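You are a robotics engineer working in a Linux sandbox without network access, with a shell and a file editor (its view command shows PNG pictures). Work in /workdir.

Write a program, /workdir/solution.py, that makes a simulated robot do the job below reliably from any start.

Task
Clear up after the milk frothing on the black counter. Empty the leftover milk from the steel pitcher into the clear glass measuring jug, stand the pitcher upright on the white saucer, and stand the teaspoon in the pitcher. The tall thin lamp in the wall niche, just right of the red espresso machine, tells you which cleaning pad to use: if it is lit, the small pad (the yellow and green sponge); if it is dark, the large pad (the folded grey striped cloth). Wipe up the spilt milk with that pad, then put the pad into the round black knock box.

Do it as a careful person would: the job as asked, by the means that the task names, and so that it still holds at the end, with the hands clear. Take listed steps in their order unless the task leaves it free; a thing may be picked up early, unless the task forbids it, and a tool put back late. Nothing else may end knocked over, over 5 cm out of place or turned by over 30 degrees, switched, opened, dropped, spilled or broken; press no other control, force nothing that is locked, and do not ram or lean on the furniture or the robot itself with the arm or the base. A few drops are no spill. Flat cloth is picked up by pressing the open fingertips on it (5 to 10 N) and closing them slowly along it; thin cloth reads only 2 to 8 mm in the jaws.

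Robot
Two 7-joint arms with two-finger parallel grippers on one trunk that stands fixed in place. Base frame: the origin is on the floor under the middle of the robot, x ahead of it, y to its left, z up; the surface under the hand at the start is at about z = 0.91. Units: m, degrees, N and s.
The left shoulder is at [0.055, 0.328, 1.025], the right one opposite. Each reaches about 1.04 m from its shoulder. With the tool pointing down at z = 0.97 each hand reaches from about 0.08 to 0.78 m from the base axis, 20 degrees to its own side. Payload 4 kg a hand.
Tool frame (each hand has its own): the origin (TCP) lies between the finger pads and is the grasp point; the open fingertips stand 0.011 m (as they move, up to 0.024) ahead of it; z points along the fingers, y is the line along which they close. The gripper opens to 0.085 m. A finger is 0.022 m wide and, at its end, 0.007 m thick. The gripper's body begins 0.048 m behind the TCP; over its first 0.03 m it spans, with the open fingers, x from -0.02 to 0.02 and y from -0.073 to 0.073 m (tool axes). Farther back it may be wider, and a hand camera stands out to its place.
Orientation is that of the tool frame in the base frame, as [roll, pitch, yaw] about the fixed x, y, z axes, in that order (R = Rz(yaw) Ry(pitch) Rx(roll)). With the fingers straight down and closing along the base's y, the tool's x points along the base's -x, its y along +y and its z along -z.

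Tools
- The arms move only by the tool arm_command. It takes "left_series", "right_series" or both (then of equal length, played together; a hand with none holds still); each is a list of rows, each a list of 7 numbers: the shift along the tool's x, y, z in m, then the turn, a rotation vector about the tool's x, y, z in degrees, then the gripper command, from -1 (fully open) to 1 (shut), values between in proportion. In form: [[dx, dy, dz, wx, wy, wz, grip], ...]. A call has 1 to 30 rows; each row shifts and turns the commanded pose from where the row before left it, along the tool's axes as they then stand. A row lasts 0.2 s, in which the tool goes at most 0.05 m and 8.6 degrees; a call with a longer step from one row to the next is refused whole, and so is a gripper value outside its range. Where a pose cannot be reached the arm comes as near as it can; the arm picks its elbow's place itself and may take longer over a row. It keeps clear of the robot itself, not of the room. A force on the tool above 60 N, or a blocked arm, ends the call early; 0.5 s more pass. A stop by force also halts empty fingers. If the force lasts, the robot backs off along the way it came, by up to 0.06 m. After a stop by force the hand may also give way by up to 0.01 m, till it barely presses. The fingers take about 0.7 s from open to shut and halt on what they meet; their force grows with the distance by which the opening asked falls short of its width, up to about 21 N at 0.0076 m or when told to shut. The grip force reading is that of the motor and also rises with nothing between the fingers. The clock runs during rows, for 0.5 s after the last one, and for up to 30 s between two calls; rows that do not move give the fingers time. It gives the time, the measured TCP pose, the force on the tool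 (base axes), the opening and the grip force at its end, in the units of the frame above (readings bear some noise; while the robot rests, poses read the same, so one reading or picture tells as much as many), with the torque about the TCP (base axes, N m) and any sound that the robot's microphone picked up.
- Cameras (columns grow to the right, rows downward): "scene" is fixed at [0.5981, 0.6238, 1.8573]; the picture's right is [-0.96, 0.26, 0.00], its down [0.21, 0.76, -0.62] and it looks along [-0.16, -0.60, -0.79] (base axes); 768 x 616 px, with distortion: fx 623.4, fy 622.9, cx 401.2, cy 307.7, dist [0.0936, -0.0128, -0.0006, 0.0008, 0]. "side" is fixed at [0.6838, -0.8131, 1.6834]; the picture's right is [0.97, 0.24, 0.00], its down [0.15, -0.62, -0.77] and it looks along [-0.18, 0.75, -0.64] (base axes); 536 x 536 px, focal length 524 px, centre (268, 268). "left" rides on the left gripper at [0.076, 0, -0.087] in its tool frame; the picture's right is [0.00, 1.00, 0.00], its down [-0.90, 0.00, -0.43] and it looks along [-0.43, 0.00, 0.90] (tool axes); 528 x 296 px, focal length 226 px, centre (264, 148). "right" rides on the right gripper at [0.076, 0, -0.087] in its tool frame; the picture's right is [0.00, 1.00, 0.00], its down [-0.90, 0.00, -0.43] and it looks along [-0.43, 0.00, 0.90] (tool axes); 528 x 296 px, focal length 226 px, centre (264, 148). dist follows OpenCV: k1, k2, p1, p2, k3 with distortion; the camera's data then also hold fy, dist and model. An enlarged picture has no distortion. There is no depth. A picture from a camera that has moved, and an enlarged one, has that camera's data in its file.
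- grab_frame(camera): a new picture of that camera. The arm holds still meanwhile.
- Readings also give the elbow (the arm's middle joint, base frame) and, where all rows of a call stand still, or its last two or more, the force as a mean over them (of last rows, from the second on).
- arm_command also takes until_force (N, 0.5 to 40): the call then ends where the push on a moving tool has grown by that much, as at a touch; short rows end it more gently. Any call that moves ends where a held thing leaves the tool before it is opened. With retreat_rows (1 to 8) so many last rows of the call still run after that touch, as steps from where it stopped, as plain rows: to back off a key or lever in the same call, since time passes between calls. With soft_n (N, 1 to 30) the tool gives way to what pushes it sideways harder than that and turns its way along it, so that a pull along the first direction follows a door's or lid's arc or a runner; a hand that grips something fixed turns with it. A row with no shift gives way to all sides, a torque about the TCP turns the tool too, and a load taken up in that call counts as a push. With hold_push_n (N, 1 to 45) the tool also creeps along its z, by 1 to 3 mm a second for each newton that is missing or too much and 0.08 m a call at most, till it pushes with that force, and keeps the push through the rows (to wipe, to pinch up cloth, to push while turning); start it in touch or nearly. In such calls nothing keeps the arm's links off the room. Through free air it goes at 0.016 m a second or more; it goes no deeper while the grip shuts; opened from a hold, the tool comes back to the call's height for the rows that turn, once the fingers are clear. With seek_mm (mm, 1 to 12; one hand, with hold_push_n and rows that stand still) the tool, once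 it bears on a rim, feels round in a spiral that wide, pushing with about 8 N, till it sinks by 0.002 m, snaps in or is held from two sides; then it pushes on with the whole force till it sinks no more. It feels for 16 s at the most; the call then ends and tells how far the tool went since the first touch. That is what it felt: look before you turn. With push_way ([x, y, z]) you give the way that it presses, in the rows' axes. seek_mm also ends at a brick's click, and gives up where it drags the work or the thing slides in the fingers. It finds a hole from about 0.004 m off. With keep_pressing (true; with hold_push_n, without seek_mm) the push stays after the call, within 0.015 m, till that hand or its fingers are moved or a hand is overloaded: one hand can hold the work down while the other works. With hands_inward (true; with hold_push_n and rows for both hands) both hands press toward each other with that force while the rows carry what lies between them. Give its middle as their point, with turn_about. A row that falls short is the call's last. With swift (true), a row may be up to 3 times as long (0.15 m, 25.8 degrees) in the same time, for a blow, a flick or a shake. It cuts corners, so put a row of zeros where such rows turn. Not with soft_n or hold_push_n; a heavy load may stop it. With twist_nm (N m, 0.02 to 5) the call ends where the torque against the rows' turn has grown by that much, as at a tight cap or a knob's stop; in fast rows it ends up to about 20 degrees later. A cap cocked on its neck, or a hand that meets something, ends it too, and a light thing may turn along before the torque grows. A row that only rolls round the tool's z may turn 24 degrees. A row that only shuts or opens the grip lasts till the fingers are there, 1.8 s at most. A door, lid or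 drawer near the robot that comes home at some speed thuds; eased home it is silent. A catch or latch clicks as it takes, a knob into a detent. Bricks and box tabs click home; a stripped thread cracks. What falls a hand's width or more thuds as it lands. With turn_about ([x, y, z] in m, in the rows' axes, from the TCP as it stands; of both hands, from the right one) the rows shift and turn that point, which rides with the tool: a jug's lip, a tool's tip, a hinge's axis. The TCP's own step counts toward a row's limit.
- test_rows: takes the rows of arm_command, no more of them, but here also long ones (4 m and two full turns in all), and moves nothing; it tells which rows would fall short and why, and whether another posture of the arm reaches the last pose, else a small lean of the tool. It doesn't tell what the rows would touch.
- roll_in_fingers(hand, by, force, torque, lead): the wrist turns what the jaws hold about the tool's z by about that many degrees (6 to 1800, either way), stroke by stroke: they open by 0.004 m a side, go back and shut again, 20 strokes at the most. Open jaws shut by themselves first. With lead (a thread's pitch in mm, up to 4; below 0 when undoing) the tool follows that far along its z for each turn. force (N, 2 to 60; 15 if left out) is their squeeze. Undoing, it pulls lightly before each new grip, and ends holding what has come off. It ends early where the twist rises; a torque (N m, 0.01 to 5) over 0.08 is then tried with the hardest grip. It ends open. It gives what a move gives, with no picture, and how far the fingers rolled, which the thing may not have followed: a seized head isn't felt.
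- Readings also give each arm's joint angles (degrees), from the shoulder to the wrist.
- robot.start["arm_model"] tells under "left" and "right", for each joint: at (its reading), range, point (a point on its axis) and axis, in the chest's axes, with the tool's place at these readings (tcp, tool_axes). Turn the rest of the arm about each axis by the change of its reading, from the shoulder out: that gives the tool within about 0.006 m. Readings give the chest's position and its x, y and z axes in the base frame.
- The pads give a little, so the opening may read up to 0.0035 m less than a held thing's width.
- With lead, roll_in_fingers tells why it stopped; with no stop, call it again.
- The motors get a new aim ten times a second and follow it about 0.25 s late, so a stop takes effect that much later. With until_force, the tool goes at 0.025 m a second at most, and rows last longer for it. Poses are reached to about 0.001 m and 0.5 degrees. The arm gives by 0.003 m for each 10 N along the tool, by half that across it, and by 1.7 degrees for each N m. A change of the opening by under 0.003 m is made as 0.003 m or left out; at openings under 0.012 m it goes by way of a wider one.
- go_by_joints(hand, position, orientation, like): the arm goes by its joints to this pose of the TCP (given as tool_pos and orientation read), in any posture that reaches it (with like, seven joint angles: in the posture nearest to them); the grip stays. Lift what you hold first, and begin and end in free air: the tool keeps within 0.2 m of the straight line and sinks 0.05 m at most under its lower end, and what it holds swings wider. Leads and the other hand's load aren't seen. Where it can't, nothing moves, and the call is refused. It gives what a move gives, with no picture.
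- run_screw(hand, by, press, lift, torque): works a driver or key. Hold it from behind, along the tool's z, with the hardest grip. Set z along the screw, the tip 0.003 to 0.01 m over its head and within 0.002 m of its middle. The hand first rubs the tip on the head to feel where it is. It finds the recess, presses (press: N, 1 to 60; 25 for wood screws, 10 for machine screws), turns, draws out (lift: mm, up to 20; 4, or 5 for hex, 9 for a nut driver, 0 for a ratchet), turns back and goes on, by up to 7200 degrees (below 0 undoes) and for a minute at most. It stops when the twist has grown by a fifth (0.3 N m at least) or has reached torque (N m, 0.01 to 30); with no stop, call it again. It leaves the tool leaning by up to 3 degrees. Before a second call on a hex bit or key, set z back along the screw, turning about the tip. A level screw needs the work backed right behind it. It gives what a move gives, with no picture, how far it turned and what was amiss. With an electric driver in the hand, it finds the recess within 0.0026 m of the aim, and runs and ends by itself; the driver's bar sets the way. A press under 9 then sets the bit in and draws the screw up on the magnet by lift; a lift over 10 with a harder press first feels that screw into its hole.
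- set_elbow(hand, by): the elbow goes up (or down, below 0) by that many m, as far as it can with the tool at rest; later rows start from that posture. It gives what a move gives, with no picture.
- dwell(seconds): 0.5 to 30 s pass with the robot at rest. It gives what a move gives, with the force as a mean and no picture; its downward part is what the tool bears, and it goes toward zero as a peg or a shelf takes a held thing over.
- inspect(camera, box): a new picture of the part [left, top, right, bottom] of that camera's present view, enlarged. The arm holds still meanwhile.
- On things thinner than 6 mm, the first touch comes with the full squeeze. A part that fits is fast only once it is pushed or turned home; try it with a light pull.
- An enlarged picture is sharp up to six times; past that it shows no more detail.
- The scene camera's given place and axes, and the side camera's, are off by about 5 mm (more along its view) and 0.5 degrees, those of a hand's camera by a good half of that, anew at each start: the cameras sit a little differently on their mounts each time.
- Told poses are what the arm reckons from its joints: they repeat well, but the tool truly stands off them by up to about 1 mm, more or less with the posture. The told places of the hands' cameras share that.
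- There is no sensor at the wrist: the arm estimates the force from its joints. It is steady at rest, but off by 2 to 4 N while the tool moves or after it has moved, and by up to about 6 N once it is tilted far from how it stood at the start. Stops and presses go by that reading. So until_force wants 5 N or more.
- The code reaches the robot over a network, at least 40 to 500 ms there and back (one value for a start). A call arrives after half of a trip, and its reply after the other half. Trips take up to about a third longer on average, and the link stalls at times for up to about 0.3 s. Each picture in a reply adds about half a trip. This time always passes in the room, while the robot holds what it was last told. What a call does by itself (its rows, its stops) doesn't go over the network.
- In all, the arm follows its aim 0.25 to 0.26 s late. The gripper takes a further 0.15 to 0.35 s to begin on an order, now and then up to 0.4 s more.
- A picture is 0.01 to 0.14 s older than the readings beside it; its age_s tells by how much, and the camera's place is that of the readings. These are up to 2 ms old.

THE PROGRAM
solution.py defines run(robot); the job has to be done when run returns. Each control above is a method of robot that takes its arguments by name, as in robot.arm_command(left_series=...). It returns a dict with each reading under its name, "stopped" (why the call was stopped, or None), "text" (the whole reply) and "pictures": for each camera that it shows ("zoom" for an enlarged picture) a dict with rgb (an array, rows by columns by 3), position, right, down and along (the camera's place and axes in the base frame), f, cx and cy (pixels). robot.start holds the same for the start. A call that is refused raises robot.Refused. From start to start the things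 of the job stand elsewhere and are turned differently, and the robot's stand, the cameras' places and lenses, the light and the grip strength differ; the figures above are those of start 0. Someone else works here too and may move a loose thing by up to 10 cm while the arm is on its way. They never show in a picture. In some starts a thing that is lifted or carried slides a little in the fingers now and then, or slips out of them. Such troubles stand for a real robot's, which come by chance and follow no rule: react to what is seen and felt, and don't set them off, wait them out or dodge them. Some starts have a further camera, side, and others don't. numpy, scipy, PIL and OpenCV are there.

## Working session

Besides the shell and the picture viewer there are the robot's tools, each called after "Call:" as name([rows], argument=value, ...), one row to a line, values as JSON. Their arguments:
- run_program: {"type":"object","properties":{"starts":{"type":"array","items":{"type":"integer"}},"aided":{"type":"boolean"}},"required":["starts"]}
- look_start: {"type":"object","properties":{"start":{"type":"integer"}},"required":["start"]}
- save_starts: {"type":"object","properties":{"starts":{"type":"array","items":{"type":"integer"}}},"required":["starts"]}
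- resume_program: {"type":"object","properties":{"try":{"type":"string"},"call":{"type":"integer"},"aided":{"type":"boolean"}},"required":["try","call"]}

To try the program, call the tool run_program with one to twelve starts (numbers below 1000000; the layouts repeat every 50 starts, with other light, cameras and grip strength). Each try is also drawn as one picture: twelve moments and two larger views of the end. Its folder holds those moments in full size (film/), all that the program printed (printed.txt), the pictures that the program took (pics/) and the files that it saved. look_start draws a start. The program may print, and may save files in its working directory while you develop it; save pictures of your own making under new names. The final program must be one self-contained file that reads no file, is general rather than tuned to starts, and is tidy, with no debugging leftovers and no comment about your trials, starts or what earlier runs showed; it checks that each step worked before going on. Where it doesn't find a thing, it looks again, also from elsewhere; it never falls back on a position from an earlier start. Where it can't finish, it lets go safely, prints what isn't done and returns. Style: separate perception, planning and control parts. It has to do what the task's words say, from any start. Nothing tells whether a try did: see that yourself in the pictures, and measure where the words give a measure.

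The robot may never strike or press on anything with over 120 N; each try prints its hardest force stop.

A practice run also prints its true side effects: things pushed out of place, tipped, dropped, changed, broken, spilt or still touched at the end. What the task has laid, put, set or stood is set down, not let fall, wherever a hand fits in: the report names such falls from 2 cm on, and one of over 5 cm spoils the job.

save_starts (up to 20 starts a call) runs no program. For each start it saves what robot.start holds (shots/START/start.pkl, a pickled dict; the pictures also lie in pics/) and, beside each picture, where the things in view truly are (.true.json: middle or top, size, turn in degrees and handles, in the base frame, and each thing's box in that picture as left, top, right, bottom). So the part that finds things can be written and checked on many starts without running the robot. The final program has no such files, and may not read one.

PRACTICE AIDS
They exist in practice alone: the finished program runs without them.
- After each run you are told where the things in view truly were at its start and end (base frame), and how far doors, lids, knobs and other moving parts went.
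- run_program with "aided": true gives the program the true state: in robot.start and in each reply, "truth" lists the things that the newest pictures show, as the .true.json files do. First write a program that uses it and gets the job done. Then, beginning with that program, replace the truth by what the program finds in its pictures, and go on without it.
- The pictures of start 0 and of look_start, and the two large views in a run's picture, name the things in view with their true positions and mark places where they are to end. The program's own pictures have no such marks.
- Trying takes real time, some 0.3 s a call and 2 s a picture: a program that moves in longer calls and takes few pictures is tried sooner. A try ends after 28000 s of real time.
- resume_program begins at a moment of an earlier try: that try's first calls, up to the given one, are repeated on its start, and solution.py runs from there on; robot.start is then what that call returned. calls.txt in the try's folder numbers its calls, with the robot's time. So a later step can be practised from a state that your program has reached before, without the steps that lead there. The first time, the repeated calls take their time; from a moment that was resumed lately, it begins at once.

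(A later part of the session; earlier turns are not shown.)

```bash
cd /workdir && cat src/20_views* src/25_finding*
```

```text
# ---------------------------------------------------------------- perception: pictures and cameras

class Grid:
    """Cells over a part of the counter; the columns run along x and the rows along y."""

    def __init__(self, low, high, step):
        self.low, self.step = np.array(low, float), step
        self.x, self.y = np.meshgrid(*(np.arange(a, b + step / 2, step) for a, b in zip(low, high)))

    @classmethod
    def around(cls, centre, reach, step):
        return cls(np.array(centre[:2]) - reach, np.array(centre[:2]) + reach, step)

    def points(self, height):
        return np.stack([self.x, self.y, np.full_like(self.x, height)], -1)

    def place(self, cells):
        return self.low + self.step * np.asarray(cells, float)


class View:
    """A picture, the pose of its camera, and the parts of it that the robot does not hide."""

    def __init__(self, camera, picture, mount, limbs):
        self.camera, self.rgb = camera, picture["rgb"]
        self.told = shift(*picture["position"])
        axes = np.array([picture[name] for name in ("right", "down", "along")]).T
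        self.told[:3, :3] = Rotation.from_matrix(axes).as_matrix()
        self.pose = self.told @ mount
        self.focal = np.array([picture["f"], picture.get("fy", picture["f"])])
        self.centre = np.array([picture["cx"], picture["cy"]])
        self.distortion = picture.get("dist", np.zeros(5))
        self.size = np.array(self.rgb.shape[1::-1])
        self.clear = np.ones(self.rgb.shape[:2], np.uint8)
        for limb in limbs:
            self.hide_limb(limb)

    def counter_level(self):
        """How bright the bare counter comes out."""
        rgb, seen = self.sample(Grid(*WORK_AREA, 0.01).points(TOP), 0.0)
        return max(float(np.percentile(rgb.max(-1)[seen], 35)), 0.04) if seen.any() else 0.2

    def project(self, points):
        """The pixels at which points appear, and their depths."""
        local = (np.asarray(points, float) - self.pose[:3, 3]) @ self.pose[:3, :3]
        depth = local[..., 2]
        x, y = (np.clip(local[..., axis] / np.maximum(depth, 0.01), -1.6, 1.6) for axis in (0, 1))
        if np.any(self.distortion):
            k1, k2, p1, p2, k3 = self.distortion
            r2 = np.minimum(x * x + y * y, 2.0)
            radial = 1 + r2 * (k1 + r2 * (k2 + r2 * k3))
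            x, y = x * radial + 2 * p1 * x * y + p2 * (r2 + 2 * x * x), y * radial + p1 * (r2 + 2 * y * y) + 2 * p2 * x * y
        return np.stack([x, y], -1) * self.focal + self.centre, depth

    def hide(self, corners):
        """Marks what lies behind the convex body with these corners."""
        cv2.fillConvexPoly(self.clear, cv2.convexHull(self.project(corners)[0].astype(np.int32)), 0)

    def hide_limb(self, balls):
        outlines = []
        for *centre, radius in balls:
            sight = centre - self.pose[:3, 3]
            if sight @ self.pose[:3, 2] > radius:
                outlines.append(centre + 1.1 * radius * arc(1)[::4] @ np.linalg.svd(sight[None])[2][1:])
        for pair in zip(outlines, outlines[1:] or outlines):
            self.hide(np.vstack(pair))

    def without(self, cylinders):
        """The same view with upright cylinders (x, y, radius, top) hidden as well."""
        view = copy.copy(self)
        view.clear = self.clear.copy()
        for x, y, radius, top in cylinders:
            view.hide([(*point, height) for point in arc(radius, centre=(x, y))[::3] for height in (TOP, top)])
        return view

    def sample(self, points, step):
        """The colours at a grid of points that lie `step` apart, and where they are in sight."""
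        pixels, depth = self.project(points)
        pixels = (pixels - 0.5).astype(np.float32)
        fineness = step * self.focal[0] / max(np.median(depth), 0.1)
        rgb = self.rgb.astype(np.float32) / 255
        if fineness > 1.2:
            rgb = cv2.GaussianBlur(rgb, (0, 0), 0.4 * fineness)
        seen = cv2.remap(self.clear, pixels, None, cv2.INTER_NEAREST) * (depth > 0.03)
        return cv2.remap(rgb, pixels, None, cv2.INTER_LINEAR, borderMode=cv2.BORDER_REPLICATE), seen > 0

    def sight_of(self, point, reach):
        """The share of a level disc round a point that is in sight."""
        disc = Grid.around(point, reach, reach / 3).points(point[2])
        pixels, depth = self.project(disc)
        seen = cv2.remap(self.clear, pixels.astype(np.float32), None, cv2.INTER_NEAREST) * (depth > 0.03)
        return float(seen[np.linalg.norm(disc - point, axis=-1) <= reach].mean())

    def box_round(self, point, reach):
        """The part of the picture that shows a ball round a point, or None where that is most of it."""
        pixel, depth = self.project(point)
        half = max(self.focal[0] * reach / max(depth, 0.01), self.size.min() / 12) * self.size / self.size.min()
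        if half[0] > 0.42 * self.size[0]:
            return None
        pixel = np.clip(pixel, half, self.size - half)
        return np.r_[pixel - half, pixel + half].clip(0, np.tile(self.size, 2)).tolist()


def counter_pattern(view, grid):
    """The counter's mottling as a view shows it from above, and where it shows."""
    rgb, seen = view.sample(grid.points(TOP), grid.step)
    level = np.log(rgb[..., 0] + 0.5 * rgb[..., 1] + 0.05)
    pattern = cv2.GaussianBlur(level, (0, 0), 1.0) - cv2.GaussianBlur(level, (0, 0), 4.0)
    return np.tanh(pattern / 0.12), seen


def pattern_shifts(first, second, search, half=14):
    """Cells at which two views show the same piece of pattern, and by how many cells it lies apart in them."""
    (pattern, seen), (other, other_seen), found = first, second, []
    both = cv2.erode((seen & other_seen).astype(np.uint8), np.ones((2 * half + 1,) * 2, np.uint8))
    rim = half + search
    for row, column in itertools.product(*(range(rim, size - rim, 18) for size in pattern.shape)):
        if both[row, column]:
            piece = pattern[row - half:row + half + 1, column - half:column + half + 1]
            likeness = cv2.matchTemplate(other[row - rim:row + rim + 1, column - rim:column + rim + 1], piece, cv2.TM_CCOEFF_NORMED)
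            cell, best = peak(likeness)
            if best > 0.65 and np.abs(cell - search).max() < search:
                found.append((column, row, *(cell - search)))
    return np.array(found).reshape(-1, 4)


def peak(scores):
    """The column and row of the highest score, to a fraction of a cell, and that score."""
    _, best, _, (column, row) = cv2.minMaxLoc(scores)
    return np.array([summit(scores[row], column), summit(scores[:, column], row)]), best


def summit(values, index):
    if not 0 < index < len(values) - 1:
        return float(index)
    before, middle, after = values[index - 1:index + 2]
    return index + float(np.clip((after - before) / max(2 * (2 * middle - before - after), 1e-9), -0.5, 0.5))


def mount_effect(view, points):
    """How points that a view sees on the counter shift with a shift and a turn of its camera."""
    rays, axes = points - view.pose[:3, 3], view.pose[:3, :3].T
    moves = np.concatenate([np.tile(axes, (len(rays), 1, 1)), np.cross(axes, rays[:, None])], axis=1)
    return (moves - moves[..., 2:] * (rays / rays[:, 2:])[:, None])[..., :2].transpose(0, 2, 1)


def calibrate(views):
    """How each camera sits on its mount, such that all views agree on the counter's pattern."""
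    cameras = sorted({view.camera for view in views})
    mounts = {camera: np.eye(4) for camera in cameras}
    play = np.outer([0.6 if camera in SIDES else 1.0 for camera in cameras], [0.004, 0.004, 0.008, 0.008, 0.008, 0.008]).ravel()
    errors, grid = np.zeros(len(play)), Grid((0.22, -0.75), (0.92, 0.65), 0.0025)
    for search in (14, 4):
        patterns = [counter_pattern(view, grid) for view in views]
        effects, shifts = [np.zeros((0, 2, len(play)))], [np.zeros((0, 2))]
        for (a, first), (b, second) in itertools.combinations(zip(views, patterns), 2):
            found = pattern_shifts(first, second, search)
            points = np.c_[grid.place(found[:, :2]), np.full(len(found), TOP)]
            effect = np.zeros((len(found), 2, len(cameras), 6))
            effect[:, :, cameras.index(a.camera)] += mount_effect(a, points)
            effect[:, :, cameras.index(b.camera)] -= mount_effect(b, points)
            effects.append(effect.reshape(len(found), 2, len(play)))
            shifts.append(grid.step * found[:, 2:] + effects[-1] @ errors)
        effects, shifts = np.concatenate(effects), np.concatenate(shifts)
        for scatter in np.geomspace(search * grid.step / 2, 0.001, 10):
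            weights = 1 / (1 + np.square((effects @ errors - shifts) / scatter).sum(1)) ** 2 / 0.003 ** 2
            normal = np.einsum("n,nik,nil->kl", weights, effects, effects, optimize=True) + np.diag(play ** -2.0)
            errors = np.linalg.solve(normal, np.einsum("n,nik,ni->k", weights, effects, shifts))
        for camera, error in zip(cameras, errors.reshape(-1, 6)):
            mounts[camera] = shift(*error[:3])
            mounts[camera][:3, :3] = Rotation.from_rotvec(error[3:]).as_matrix()
        for view in views:
            view.pose = view.told @ mounts[view.camera]
    return mounts


# ---------------------------------------------------------------- perception: finding things

def oblong(length, width):
    return np.array([(1, 1), (-1, 1), (-1, -1), (1, -1), (1, 1)]) * (length / 2, width / 2)


def spouted(radius, spread, tip):
    return np.vstack([(tip, 0), arc(radius, spread, 360 - spread), (tip, 0)])


def rails(start, end, half_width):
    return [np.array([(start, side * half_width), (end, side * half_width)]) for side in (1, -1)]


def greenness(rgb, _):
    return np.clip(((rgb[..., 1] - np.maximum(rgb[..., 0], rgb[..., 2])) / (rgb[..., 1] + 0.03) - 0.12) / 0.12, 0, 1)


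def yellowness(rgb, _):
    red, green, blue = np.moveaxis(rgb, -1, 0)
    return np.clip(((green - blue) / (green + 0.1) - 0.3) / 0.1, 0, 1) * (red > green) * (red < 1.6 * green)


def lightness(rgb, counter_level):
    return np.clip((rgb.max(-1) / counter_level - 1.4) / 1.2, 0, 1)


@dataclass
class Look:
    """A thing as seen from above, in its own axes.

    `edges` are outlines by their height over its foot; `face` is a height, an outline and the tint within it.
    It looks the same again after `period` degrees, and is believed from the score `enough` on.
    """
    size: float
    period: int
    enough: float
    edges: dict
    face: tuple = None


SPOON_END = np.array([(-0.035, 0.0045), (-0.069, 0.005), (-0.069, -0.005), (-0.035, -0.0045)])
SPOON_BOWL = np.vstack([(-0.005, -0.0025), (0.022, -0.0025), arc((0.023, 0.0145), -170, 170, (0.046, 0)), (0.022, 0.0025), (-0.005, 0.0025)])
LOOKS = {
    "pitcher": Look(0.075, 360, 0.4, {0.097: [spouted(0.032, 42, 0.0395)], 0.092: rails(-0.061, -0.034, 0.0075)},
                    (0.090, arc(0.03), lightness)),
    "jug": Look(0.095, 360, 0.26, {0.111: [spouted(0.0555, 35, 0.067)], 0.100: rails(-0.087, -0.06, 0.006), 0.002: [arc(0.042)]}),
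    "knock box": Look(0.075, 180, 0.4, {0.120: [arc(0.070), arc(0.065)], 0.100: rails(-0.055, 0.055, 0.0095) * 2}),
    "saucer": Look(0.065, 0, 0.62, {0.016: [arc(0.061)]}, (0.016, arc(0.061), lightness)),
    "spoon": Look(0.075, 360, 0.42, {0.002: [SPOON_END], 0.007: rails(-0.035, -0.005, 0.0035), 0.011: [SPOON_BOWL]},
                  (0.007, np.vstack([SPOON_END, SPOON_BOWL]), lightness)),
    "sponge": Look(0.06, 180, 0.45, {0.029: [oblong(0.093, 0.063)]}, (0.029, oblong(0.093, 0.063), greenness)),
    "cloth": Look(0.075, 180, 0.4, {0.008: [oblong(0.11, 0.087)]}, (0.008, oblong(0.11, 0.087), lightness)),
}

# Upright cylinders round each standing thing: offset along its own x axis, radius and height.
BULK = {
    "pitcher": [(0, 0.043, 0.098), (-0.057, 0.017, 0.096)],
    "jug": [(0, 0.058, 0.113), (0.045, 0.024, 0.113), (-0.075, 0.02, 0.108)],
    "knock box": [(0, 0.073, 0.121)],
    "saucer": [(0, 0.061, 0.019)],
    "spoon": [(offset, 0.024, 0.014) for offset in (0, -0.046, 0.046)],
    "sponge": [(offset, 0.042, 0.031) for offset in (-0.018, 0.018)],
    "cloth": [(offset, 0.062, 0.015) for offset in (-0.015, 0.015)],
}


@dataclass
class Sighting:
    """Where a thing stands: its foot's middle, the heading of its own x axis, and how well it matched."""
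    place: np.ndarray
    yaw: float
    score: float

    @property
    def pose(self):
        return shift(*self.place) @ turn("z", self.yaw)

    def differs(self, other, look):
        turned = look.period and abs(wrapped((self.yaw - other.yaw) * 360 / look.period)) * look.period / 360
        return distance(self.place, other.place) > 0.012 or turned > 20


def edge_field(rgb, seen):
    """How clearly, and in which direction, an edge runs through each cell; doubled angles make it two-sided."""
    smooth = cv2.GaussianBlur(np.sqrt(rgb), (0, 0), 0.7)
    dx, dy = cv2.Sobel(smooth, -1, 1, 0), cv2.Sobel(smooth, -1, 0, 1)
    xx, yy, xy = (cv2.transform(product, np.ones((1, 3))) for product in (dx * dx, dy * dy, dx * dy))
    return np.dstack([yy - xx, -2 * xy]) / (xx + yy + 6 * np.median((xx + yy)[seen]) + 1e-5)[..., None]


def fused(views, grid, height, measure):
    """The mean of a measure over the views that see each cell of a level plane."""
    points, total, count = grid.points(height), 0.0, 0
    for view in views:
        rgb, seen = view.sample(points, grid.step)
        if seen.any():
            total, count = total + measure(view, rgb, seen) * seen[..., None], count + seen[..., None]
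    return np.float32(total / np.maximum(count, min(len(views), 1.5))) if np.any(count) else None


def templates(look, yaw, step):
    """The look drawn into cells at one heading, layer by layer; a perfect match scores 1."""
    half = int(look.size / step) + 3
    spin = turn("z", yaw)[:2, :2].T / step
    layers, length = [], 0.0
    for lines in look.edges.values():
        layer = np.zeros((2 * half + 1, 2 * half + 1, 2), np.float32)
        for line in lines:
            corners = line @ spin + half
            marks = np.r_[0, np.cumsum(np.linalg.norm(np.diff(corners, axis=0), axis=1))]
            dense = np.array([np.interp(np.arange(0, marks[-1], 0.25), marks, axis) for axis in corners.T]).T
            doubled = 2 * np.arctan2(*np.gradient(dense, axis=0).T[::-1])
            np.add.at(layer, tuple(np.rint(dense).astype(int).T[::-1]), np.c_[np.cos(doubled), np.sin(doubled)])
            length += len(dense)
        layers.append(layer)
    layers = [layer / length for layer in layers]
    if look.face is None:
        return layers
    inside = np.zeros((2 * half + 1,) * 2, np.uint8)
    cv2.fillPoly(inside, [np.rint((look.face[1] @ spin + half) * 16).astype(np.int32)], 1, shift=4)
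    band = cv2.dilate(inside, cv2.getStructuringElement(cv2.MORPH_ELLIPSE, (2 * int(0.012 / step) + 1,) * 2)) - inside
    return [0.5 * layer for layer in layers] + [np.float32(0.5 * inside / inside.sum() - 0.4 * band / band.sum())[..., None]]


def match(look, views, low, high, foot, step, yaws, taken=()):
    """The best place for a look between two corners, away from the `taken` places, or None out of sight."""
    margin = (int(look.size / step) + 3) * step
    grid = Grid(np.subtract(low, margin), np.add(high, margin), step)
    evidence = [fused(views, grid, foot + height, lambda _, rgb, seen: edge_field(rgb, seen)) for height in look.edges]
    if look.face:
        height, _, tint = look.face
        evidence.append(fused(views, grid, foot + height, lambda view, rgb, _: tint(rgb, view.counter_level)[..., None]))
    if any(layer is None for layer in evidence):
        return None
    evidence = [cv2.GaussianBlur(layer, (0, 0), 0.6) for layer in evidence]
    peaks = []
    for yaw in yaws:
        scores = sum(cv2.matchTemplate(layer, template, cv2.TM_CCORR) for layer, template in zip(evidence, templates(look, yaw, step)))
        for place in taken:
            cv2.circle(scores, np.rint((np.array(place[:2]) - low) / step).astype(int).tolist(), int(0.06 / step), -1.0, -1)
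        peaks.append(peak(scores))
    scores = np.array([score for _, score in peaks])
    best = int(scores.argmax())
    yaw = np.interp(summit(scores, best), np.arange(len(yaws)), yaws)
    return Sighting(np.r_[low + step * peaks[best][0], foot], float(wrapped(yaw)), float(scores[best]))


def search(look, views, low, high, foot=TOP, taken=()):
    """A rough sighting anywhere between two corners."""
    yaws = np.arange(0, look.period, 6 if look is LOOKS["spoon"] else 12) if look.period else [0]
    return match(look, views, np.array(low), np.array(high), foot, 0.002, yaws, taken)


def refine(look, views, rough):
    """An exact sighting near a rough one."""
    yaws = rough.yaw + np.arange(-18, 19, 3) if look.period else [0]
    return match(look, views, rough.place[:2] - 0.01, rough.place[:2] + 0.01, rough.place[2], 0.001, yaws)


def find_milk(views, low, high):
    """The points of the counter on which milk lies, blob by blob, the largest first; None out of sight."""
    def whiteness(view, rgb, _):
        return np.clip((rgb.min(-1, keepdims=True) / view.counter_level - 2.2) / 1.0, 0, 1)

    grid = Grid(low, high, 0.002)
    white = fused(views, grid, TOP + 0.001, whiteness)
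    if white is None:
        return None
    labels, count = ndimage.label(ndimage.binary_opening(white[..., 0] > 0.62))
    blobs = [np.c_[grid.x[labels == label], grid.y[labels == label]] for label in range(1, count + 1)]
    return sorted(blobs, key=len, reverse=True)


def find_machine(views):
    """The corner of the red espresso machine that points at the robot, or None."""
    def redness(_, rgb, seen):
        return ((rgb[..., :1] > 0.2) & (rgb[..., 1:2] < 0.25 * rgb[..., :1])).astype(float)

    grid = Grid((0.4, 0.3), (0.95, 0.9), 0.004)
    red = fused(views, grid, TOP + 0.05, redness)
    if red is None:
        return None
    labels, count = ndimage.label(ndimage.binary_opening(red[..., 0] > 0.5, iterations=2))
    if count == 0:
        return None
    body = labels == np.bincount(labels[labels > 0]).argmax()
    return np.array([grid.x[body].min(), grid.y[body].min()]) if body.sum() > 400 else None


def read_lamp(view):
    """Whether the lamp is lit, or None where no tall thin pale bar shows before the orange wall."""
    ahead = np.r_[unit(heading_of(LAMP_NICHE - view.pose[:3, 3])), 0]
    wall = Grid((-0.3, -0.25), (0.3, 0.25), 0.002)
    rgb, seen = view.sample(LAMP_NICHE + wall.x[..., None] * np.cross(ahead, (0, 0, 1)) + wall.y[..., None] * (0, 0, 1), wall.step)
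    red, green, blue = np.moveaxis(cv2.GaussianBlur(rgb, (0, 0), 0.8) + 0.01, -1, 0)
    orange = seen & (blue < 0.36 * red) & (green > 0.22 * red) & (green < 0.62 * red)
    pale = cv2.morphologyEx((seen & ((blue > 0.42 * red) | (green > 0.7 * red))).astype(np.uint8), cv2.MORPH_OPEN, np.ones((15, 2)))
    for rows, columns in ndimage.find_objects(ndimage.label(pale)[0]):
        height, width = (wall.step * (part.stop - part.start) for part in (rows, columns))
        if 0.15 < height < 0.42 and 0.008 < width < 0.3 * height and orange[rows, columns.stop + 2:columns.stop + 8].sum() > 3 * height / wall.step:
            glare = (green[rows, columns] > 0.88) & (blue[rows, columns] > 0.6)
            return bool(glare.any(axis=1).mean() > 0.5)
    return None
```

```bash
cd /workdir && cat src/30_tracking* src/40_kinematics* src/45_planner*
```

```text
# ---------------------------------------------------------------- perception: keeping track of things

class Eyes:
    """The cameras."""

    def __init__(self, link, arms):
        self.link, self.arms = link, arms
        pictures = link.robot.start["pictures"]
        self.mounts = {camera: np.eye(4) for camera in pictures}
        self.first = [self.view_of(camera, pictures[camera]) for camera in SIDES]

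    def view_of(self, camera, picture):
        return View(camera, picture, self.mounts[camera], [limb for arm in self.arms for limb in arm.limbs()])

    def view(self, camera):
        return self.view_of(camera, self.link.call("grab_frame", camera=camera)["pictures"][camera])

    def views(self):
        return [self.view(camera) for camera in self.mounts]

    def close_up(self, view, point, reach):
        """An enlarged picture of a ball round a point, from a camera that still stands as in `view`."""
        box = view.box_round(point, reach)
        if box is None:
            return view
        close = self.view_of(view.camera, self.link.call("inspect", camera=view.camera, box=box)["pictures"]["zoom"])
        close.counter_level = view.counter_level
        return close

    def close_ups(self, views, point, reach):
        """Enlarged pictures from the cameras that see most of a place."""
        sights = np.array([view.sight_of(point, reach) for view in views])
        chosen = [index for index in np.argsort(-sights)[:3] if sights[index] > max(0.6 * sights.max(), 0.2)]
        return [self.close_up(views[index], point, reach + 0.04) for index in chosen]


class Scene:
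    """Where things stood when they were last seen."""

    def __init__(self, eyes):
        self.eyes = eyes
        self.things = {}                        # sightings of what stands by itself
        self.loose = set(LOOKS)                 # what should be standing by itself
        self.machine = None                     # the espresso machine's corner
        self.spill = np.zeros((0, 2))           # points with milk on them

    def remove(self, name):
        self.loose.discard(name)
        self.things.pop(name, None)

    def expect(self, name, pose):
        """Notes where a thing has been left, till it is seen there."""
        self.loose.add(name)
        self.things[name] = Sighting(pose[:3, 3].copy(), heading_of(pose[:2, 0]), 0.0)

    def cylinders(self, without=()):
        """Upright cylinders (x, y, radius, top) that cover the things."""
        cylinders = [(*placed(thing.pose, (offset, 0, 0))[:2], radius, thing.place[2] + height)
                     for name, thing in self.things.items() if name not in without for offset, radius, height in BULK[name]]
        if len(self.spill) and "spill" not in without:
            middle, radius = cv2.minEnclosingCircle(self.spill.astype(np.float32))
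            cylinders.append((*middle, radius, TOP + 0.003))
        return cylinders

    def unblocked(self, views, name):
        """The views without the parts in which something taller stands before a flat thing."""
        if name in BULK and BULK[name][0][2] > 0.05:
            return views
        tall = [cylinder for cylinder in self.cylinders([name]) if cylinder[3] > TOP + 0.05]
        return [view.without(tall) for view in views]

    def seek(self, name, views, near=None):
        """The best match of a thing, anywhere or within an arm's nudge of a sighting; None out of sight."""
        views = self.unblocked(views, name)
        taken = [thing.place for other, thing in self.things.items() if other != name and {name, other} != {"pitcher", "saucer"}]
        if near is None:
            rough = search(LOOKS[name], views, *WORK_AREA, TOP, taken)
        else:
            rough = search(LOOKS[name], views, near.place[:2] - 0.125, near.place[:2] + 0.125, near.place[2], taken)
        return rough and refine(LOOKS[name], views, rough)

    def survey(self, views):
        """Finds what has not been found yet, and follows what is no longer at its place."""
        for name in sorted(self.loose, key=list(LOOKS).index):
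            look, known = LOOKS[name], self.things.get(name)
            if known and max(view.sight_of(known.place, look.size) for view in self.unblocked(views, name)) < 0.6:
                continue
            found = self.seek(name, views, known)
            if found and found.score >= look.enough and (known is None or found.differs(known, look)):
                self.things[name] = found

    def sight(self, name):
        """Looks round, and then closely at one thing; gives its sighting, or None."""
        views, look = self.eyes.views(), LOOKS[name]
        self.survey(views)
        known = self.things.get(name)
        for near in [known, None] if known else [None]:
            rough = self.seek(name, views, near)
            if rough is None:
                continue
            middle = rough.place + (0, 0, 0.8 * BULK[name][0][2])
            close = self.eyes.close_ups(self.unblocked(views, name), middle, look.size)
            found = close and refine(look, self.unblocked(close, name), rough)
            if found and found.score >= look.enough:
                if known and look.period == 180 and abs(wrapped(found.yaw - known.yaw)) > 90:
                    found.yaw = wrapped(found.yaw + 180)
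                self.things[name] = found
                return found
        return None

    def find_spill(self):
        """Looks for the largest patch of milk on the open counter; tells whether there is one."""
        views = [view.without(self.cylinders(["spill"])) for view in self.eyes.views()]
        low, high = np.array(WORK_AREA)
        blobs = find_milk(views, low, np.minimum(high, self.machine + (0.12, -0.05))) or []
        blobs = [blob for blob in blobs if len(blob) > 100]
        if blobs:
            self.spill = blobs[0]
        return bool(blobs)


# ---------------------------------------------------------------- planning: the arms and what is in their way

class Kinematics:
    """One arm's joints, from the model that the robot gives."""

    def __init__(self, start, side):
        model, chest = start["arm_model"][side], np.array(start["chest position"])
        self.rest = np.radians(model["at"])
        self.limits = np.radians(model["range"])
        self.points = np.array(model["point"]) + chest
        self.axes = np.array(model["axis"]) / np.linalg.norm(model["axis"], axis=1)[:, None]
        self.skew = np.array([np.cross(np.eye(3), axis) for axis in self.axes])
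        self.skew_squared = self.skew @ self.skew
        self.tool = shift(*(model["tcp"] + chest))
        self.tool[:3, :3] = Rotation.from_matrix(np.array(model["tool_axes"]).T).as_matrix()
        self.wrist = placed(np.linalg.inv(self.tool), self.points[5])
        self.shoulder = np.array([*self.points[0, :2], self.points[1, 2]])

    def forward(self, joints):
        """The tool's pose, and a point and the axis of each joint."""
        change = (joints - self.rest)[:, None, None]
        turns = np.eye(3) + np.sin(change) * self.skew + (1 - np.cos(change)) * self.skew_squared
        links = np.tile(np.eye(4), (7, 1, 1))
        links[:, :3, :3] = turns
        links[:, :3, 3] = self.points - np.einsum("nij,nj->ni", turns, self.points)
        for index in range(1, 7):
            links[index] = links[index - 1] @ links[index]
        points = np.einsum("nij,nj->ni", links[:, :3, :3], self.points) + links[:, :3, 3]
        return links[6] @ self.tool, points, np.einsum("nij,nj->ni", links[:, :3, :3], self.axes)

    def reach(self, joints, goal):
        """The posture at a nearby pose, by the least joint motion, as the robot itself picks it."""
        for _ in range(8):
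            pose, points, axes = self.forward(joints)
            swing = goal[:3, :3] @ pose[:3, :3].T
            error = np.r_[goal[:3, 3] - pose[:3, 3], (swing - swing.T)[[2, 0, 1], [1, 2, 0]] / 2]
            if np.abs(error).max() < 1.5e-3:
                return joints
            jacobian = np.vstack([np.cross(axes, pose[:3, 3] - points).T, axes.T])
            joints = joints + jacobian.T @ np.linalg.solve(jacobian @ jacobian.T + 1e-4 * np.eye(6), error)
        return None

    def margin(self, joints):
        """Degrees left to the nearest end of a joint; an outstretched elbow counts as one."""
        room = np.minimum(joints - self.limits[:, 0], self.limits[:, 1] - joints)
        return float(np.degrees(min(room.min(), joints[3] - np.radians(15))))

    def follow(self, joints, poses, margin=JOINT_MARGIN):
        """The postures along a path, or None where the arm cannot follow it."""
        track = []
        for pose in poses:
            following = self.reach(joints, pose)
            if following is None or np.abs(following - joints).max() > 0.45:
                return None
            if self.margin(following) < min(margin, self.margin(joints) - 0.5):
                return None
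            joints = following
            track.append(joints)
        return track

    def postures(self, pose, swivels=(0, -30, 30, -60, 60)):
        """Elbow-up postures that reach a pose."""
        wrist, found = placed(pose, self.wrist), []
        for swivel in swivels:
            joints = np.radians([0, 20, swivel, 80, 0, 0, 0])
            joints[0] = self.axes[0, 2] * np.radians(heading_of(wrist - self.shoulder))
            for _ in range(25):
                straight, points, axes = self.forward(joints)
                error = wrist - points[5]
                if np.abs(error).max() < 2e-4:
                    break
                jacobian = np.cross(axes[[0, 1, 3]], points[5] - points[[0, 1, 3]]).T
                step = jacobian.T @ np.linalg.solve(jacobian @ jacobian.T + 1e-4 * np.eye(3), error)
                joints[[0, 1, 3]] += step / max(1, np.abs(step).max() / 0.5)
            else:
                continue
            signs = np.sign((axes[4:] @ straight[:3, :3])[[0, 1, 2], [2, 1, 2]])
            roll, bend, spin = euler_zyz(straight[:3, :3].T @ pose[:3, :3])
            for angles in ((roll, bend, spin), (roll + 180, -bend, spin + 180)):
                posture = np.r_[joints[:4], signs * np.radians(wrapped(np.array(angles)))]
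                if self.margin(posture) >= JOINT_MARGIN:
                    found.append(posture)
        return found

    def link_balls(self, joints):
        """The upper arm and the forearm as balls (rows of x, y, z and radius), with room to spare."""
        points = self.forward(joints)[1]
        shares = np.array([0.0, 0.25, 0.5, 0.75])[:, None]
        centres = np.vstack([points[3] + shares * (points[5] - points[3]), points[3] + shares[1:3] * (points[1] - points[3])])
        return np.c_[centres, [0.075, 0.07, 0.06, 0.055, 0.065, 0.065]]

    def limbs(self, joints, opening):
        """The arm, the hand and its fingers as chains of balls that cover them in a picture."""
        tool, points, _ = self.forward(joints)
        half, tip = opening / 2, tip_reach(opening)
        arm = np.c_[[points[0] - [0, 0, 0.3], points[1], points[3], points[5], placed(tool, (0, 0, -0.11))], [0.055] * 4 + [0.042]]
        parts = [[(0.078, 0, -0.10, 0.03), (0.055, 0, -0.15, 0.05), (-0.038, 0, -0.103, 0.026)]]
        parts += [[(0, side * (half + 0.004), tip - 0.006, 0.012), (0, side * (half + 0.008), tip - 0.04, 0.015),
                   (0, side * (0.04 + 0.3 * half), -0.06, 0.022), (0, 0, -0.06, 0.02)] for side in (1, -1)]
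        return [arm] + [shape_at(tool, np.array(part)) for part in parts]


def euler_zyz(matrix):
    roll = np.arctan2(matrix[1, 2], matrix[0, 2])
    rest = Rotation.from_euler("z", -roll).as_matrix() @ matrix
    return np.degrees([roll, np.arctan2(rest[0, 2], rest[2, 2]), np.arctan2(rest[1, 0], rest[1, 1])])


def tip_reach(opening):
    """How far the fingertips stand ahead of the tool's origin."""
    return 0.024 - 0.013 * (opening / FULL_OPENING) ** 2


def hand_shape(opening):
    """The hand as balls in the tool's axes; the four of the fingertips come first."""
    half, tip = opening / 2, tip_reach(opening)
    pairs = [(0.0, half + 0.003, tip - 0.009, 0.009), (0.0, half + 0.005, tip - 0.027, 0.012),
             (0.0, half + 0.014, tip - 0.051, 0.019), (0.0, 0.044 + 0.3 * half, -0.078, 0.020),
             (0.0, 0.018, -0.075, 0.023), (0.055, 0.026, -0.152, 0.026)]
    middle = [(0.078, 0.0, -0.100, 0.026), (-0.038, 0.0, -0.103, 0.024), (0.0, 0.0, -0.309, 0.055)]
    middle += [(0.0, 0.0, back, 0.041) for back in (-0.125, -0.165, -0.205, -0.25)]
    return np.array([(x, side * y, z, radius) for x, y, z, radius in pairs for side in (1, -1)] + middle)


def shape_at(pose, shape):
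    return np.c_[placed(pose, shape[:, :3]), shape[:, 3]]


@dataclass
class Space:
    """What stands on and about the counter: upright cylinders (x, y, radius, top), boxes and balls."""
    cylinders: list
    boxes: list
    balls: np.ndarray

    def clearance(self, balls):
        centres = balls[:, None, :3]
        x, y, radius, top = np.array(self.cylinders).T
        beyond = np.stack([np.hypot(centres[..., 0] - x, centres[..., 1] - y) - radius, centres[..., 2] - top], -1)
        low, high = np.array(self.boxes).transpose(1, 0, 2)
        gaps = [signed_distance(beyond), signed_distance(np.maximum(low - centres, centres - high)),
                np.linalg.norm(centres - self.balls[:, :3], axis=-1) - self.balls[:, 3]]
        return float((np.hstack(gaps) - balls[:, 3:]).min())

    def hand_clearance(self, poses, shape):
        """The least gap round a hand on its way; only its fingertips and its load may meet the counter."""
        balls = np.array([shape_at(pose, shape) for pose in poses])
        body = balls[:, 4:len(hand_shape(0))]
        return min(self.clearance(balls.reshape(-1, 4)), (body[..., 2] - body[..., 3]).min() - TOP)

    def link_clearance(self, kinematics, track):
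        balls = np.vstack([kinematics.link_balls(joints) for joints in track])
        return min(self.clearance(balls), (balls[:, 2] - balls[:, 3]).min() - TOP)


def signed_distance(beyond):
    return np.linalg.norm(np.maximum(beyond, 0), axis=-1) + np.minimum(beyond.max(-1), 0)


# ---------------------------------------------------------------- planning: the choice of motions

@dataclass
class Option:
    """One way to do a step: the tool's path, how little it is liked, and what the step needs to know of it."""
    path: list
    cost: float = 0.0
    detail: object = None


@dataclass
class Plan:
    """An option that the arm can follow; the postures of `route` lead to its path, and `end` is the last on it."""
    option: Option
    cost: float
    route: list
    end: np.ndarray


@dataclass
class Planner:
    """Chooses among options by playing them through with one arm.

    On the route, `shape` (the hand and its load) keeps clear of all of `space`; on the path itself,
    `work_shape` keeps clear of `work_space`, which leaves out what the step is meant to touch.
    Where `upright` is given, that axis of the tool stays pointing up on the route.
    """
    kinematics: Kinematics
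    shape: np.ndarray
    space: Space
    work_shape: np.ndarray
    work_space: Space
    upright: np.ndarray = None

    def ranked(self, options):
        """The options in which the hand is clear, with their costs and poses, the best first."""
        ranked = []
        for option in options:
            wrists = np.array([placed(pose, self.kinematics.wrist) for pose in option.path])
            spans = np.linalg.norm(wrists - self.kinematics.shoulder, axis=1)
            if WRIST_SPAN[0] < spans.min() and spans.max() < WRIST_SPAN[1]:
                poses = option.path[:1] + (subdivided(option.path, 0.025, 8) if len(option.path) > 1 else [])
                gap = min(self.work_space.hand_clearance(poses, self.work_shape), self.space.hand_clearance(poses[:1], self.shape))
                if gap > 0.002:
                    ranked.append((option.cost + 2 * shortfall(gap, 0.015), option, poses))
        return sorted(ranked, key=lambda entry: entry[0])

    def strain(self, track):
        """How near the joints come to their ends, the wrist to straight and the links to the room."""
        if track is None:
            return np.inf
        gap = self.work_space.link_clearance(self.kinematics, track[::2] + track[-1:])
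        margin = min(self.kinematics.margin(joints) for joints in track)
        bend = np.degrees(min(abs(joints[5]) for joints in track))
        return shortfall(gap, 0.1) + shortfall(margin, 25) + shortfall(bend, 25) if gap > 0.01 else np.inf

    def plans(self, joints, options):
        """Plans from a posture, in about the order of their worth."""
        ranked, pending = self.ranked(options), []
        for index, (cost, option, poses) in enumerate(ranked):
            for posture in self.kinematics.postures(poses[0]):
                track = self.kinematics.follow(posture, poses)
                travel = 0.2 * np.abs(posture - joints).max() + 0.12 * abs(posture[2]) + 0.08 * abs(posture[4])
                total = cost + travel + self.strain(track)
                if np.isfinite(total):
                    pending.append(Plan(option, total, [posture], track[-1]))
            pending.sort(key=lambda plan: plan.cost)
            bound = ranked[index + 1][0] + 0.6 if index + 1 < len(ranked) else np.inf
            while pending and pending[0].cost <= bound:
                plan = pending.pop(0)
                route = self.route(joints, plan.route[0])
                if route:
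                    yield replace(plan, route=route)

    def plan(self, joints, options):
        return next(self.plans(joints, options), None)

    def can_follow(self, joints, path):
        """Whether the tool can go straight on from a posture through the poses of a path."""
        poses = subdivided([self.kinematics.forward(joints)[0]] + path, 0.025, 8)
        return self.work_space.hand_clearance(poses[2:] or poses, self.work_shape) > -0.002 \
            and np.isfinite(self.strain(self.kinematics.follow(joints, poses, margin=1.5)))

    def gap(self, track):
        """The least room round arm, hand and load in these postures; none where the load would tilt."""
        poses = [self.kinematics.forward(joints)[0] for joints in track]
        if self.upright is not None and min(pose[2, :3] @ self.upright for pose in poses) < np.cos(np.radians(18)):
            return -1.0
        lowest = min((balls[:, 2] - balls[:, 3]).min() for balls in (shape_at(pose, self.shape) for pose in poses))
        return min(self.space.hand_clearance(poses, self.shape), lowest - TOP, self.space.link_clearance(self.kinematics, track))

    def route(self, start, goal):
        """Postures to pass on the way from one to another, or None."""
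        wanted = np.clip(0.8 * self.gap([start, goal]), 0.002, 0.035)
        for detour in self.detours(start, goal):
            if all(via is not None and self.gap([via]) > wanted for via in detour):
                legs = list(zip([start] + detour, detour + [goal]))
                if all(self.gap(np.linspace(a, b, 2 + int(np.abs(b - a).max() / 0.09))) >= wanted for a, b in legs):
                    return [hop for leg in legs for hop in self.hops(*leg)]
        return None

    def detours(self, start, goal):
        """Lists of postures that a route might pass, the plainest first."""
        yield []
        level = min(self.kinematics.forward(joints)[0][2, 3] for joints in (start, goal))
        for shares, rise in itertools.product(((0.5,), (0.2, 0.5, 0.8)), (0.04, 0.1, 0.18)):
            yield [self.raised(start + share * (goal - start), level + rise) for share in shares]
        random = np.random.default_rng(0)
        limits = self.kinematics.limits + np.radians([15, -15])
        for spread in np.linspace(0.1, 0.8, 50):
            via = start + random.uniform(0.3, 0.7) * (goal - start) + spread * random.normal(size=7) * (0.8, 0.6, 0.6, 0.8, 1, 1, 1)
            yield [self.raised(np.clip(via, limits[:, 0], limits[:, 1]), level + 0.1)]

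    def raised(self, joints, height):
        """A nearby posture with the tool at that height or more, over the counter, and the load upright; or None."""
        pose = self.kinematics.forward(joints)[0]
        goal = pose.copy()
        goal[[0, 2], 3] = np.maximum(goal[[0, 2], 3], (0.3, height))
        if self.upright is not None:
            goal[:3, :3] = Rotation.align_vectors([(0, 0, 1)], [pose[:3, :3] @ self.upright])[0].as_matrix() @ pose[:3, :3]
        track = self.kinematics.follow(joints, subdivided([pose, goal], 0.04, 10))
        return track[-1] if track else None

    def hops(self, start, goal):
        """Cuts a move by the joints into parts in which the tool keeps near the straight line."""
        places = np.array([self.kinematics.forward(joints)[0][:3, 3] for joints in np.linspace(start, goal, 9)])
        strays = np.linalg.norm(places - np.linspace(places[0], places[-1], 9), axis=1).max()
        if strays < 0.14 and places[:, 2].min() > min(places[0, 2], places[-1, 2]) - 0.03:
            return [goal]
        middle = (start + goal) / 2
        return self.hops(start, middle) + self.hops(middle, goal)


def shortfall(value, wanted):
    return max(0.0, 1 - value / wanted) ** 2
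```

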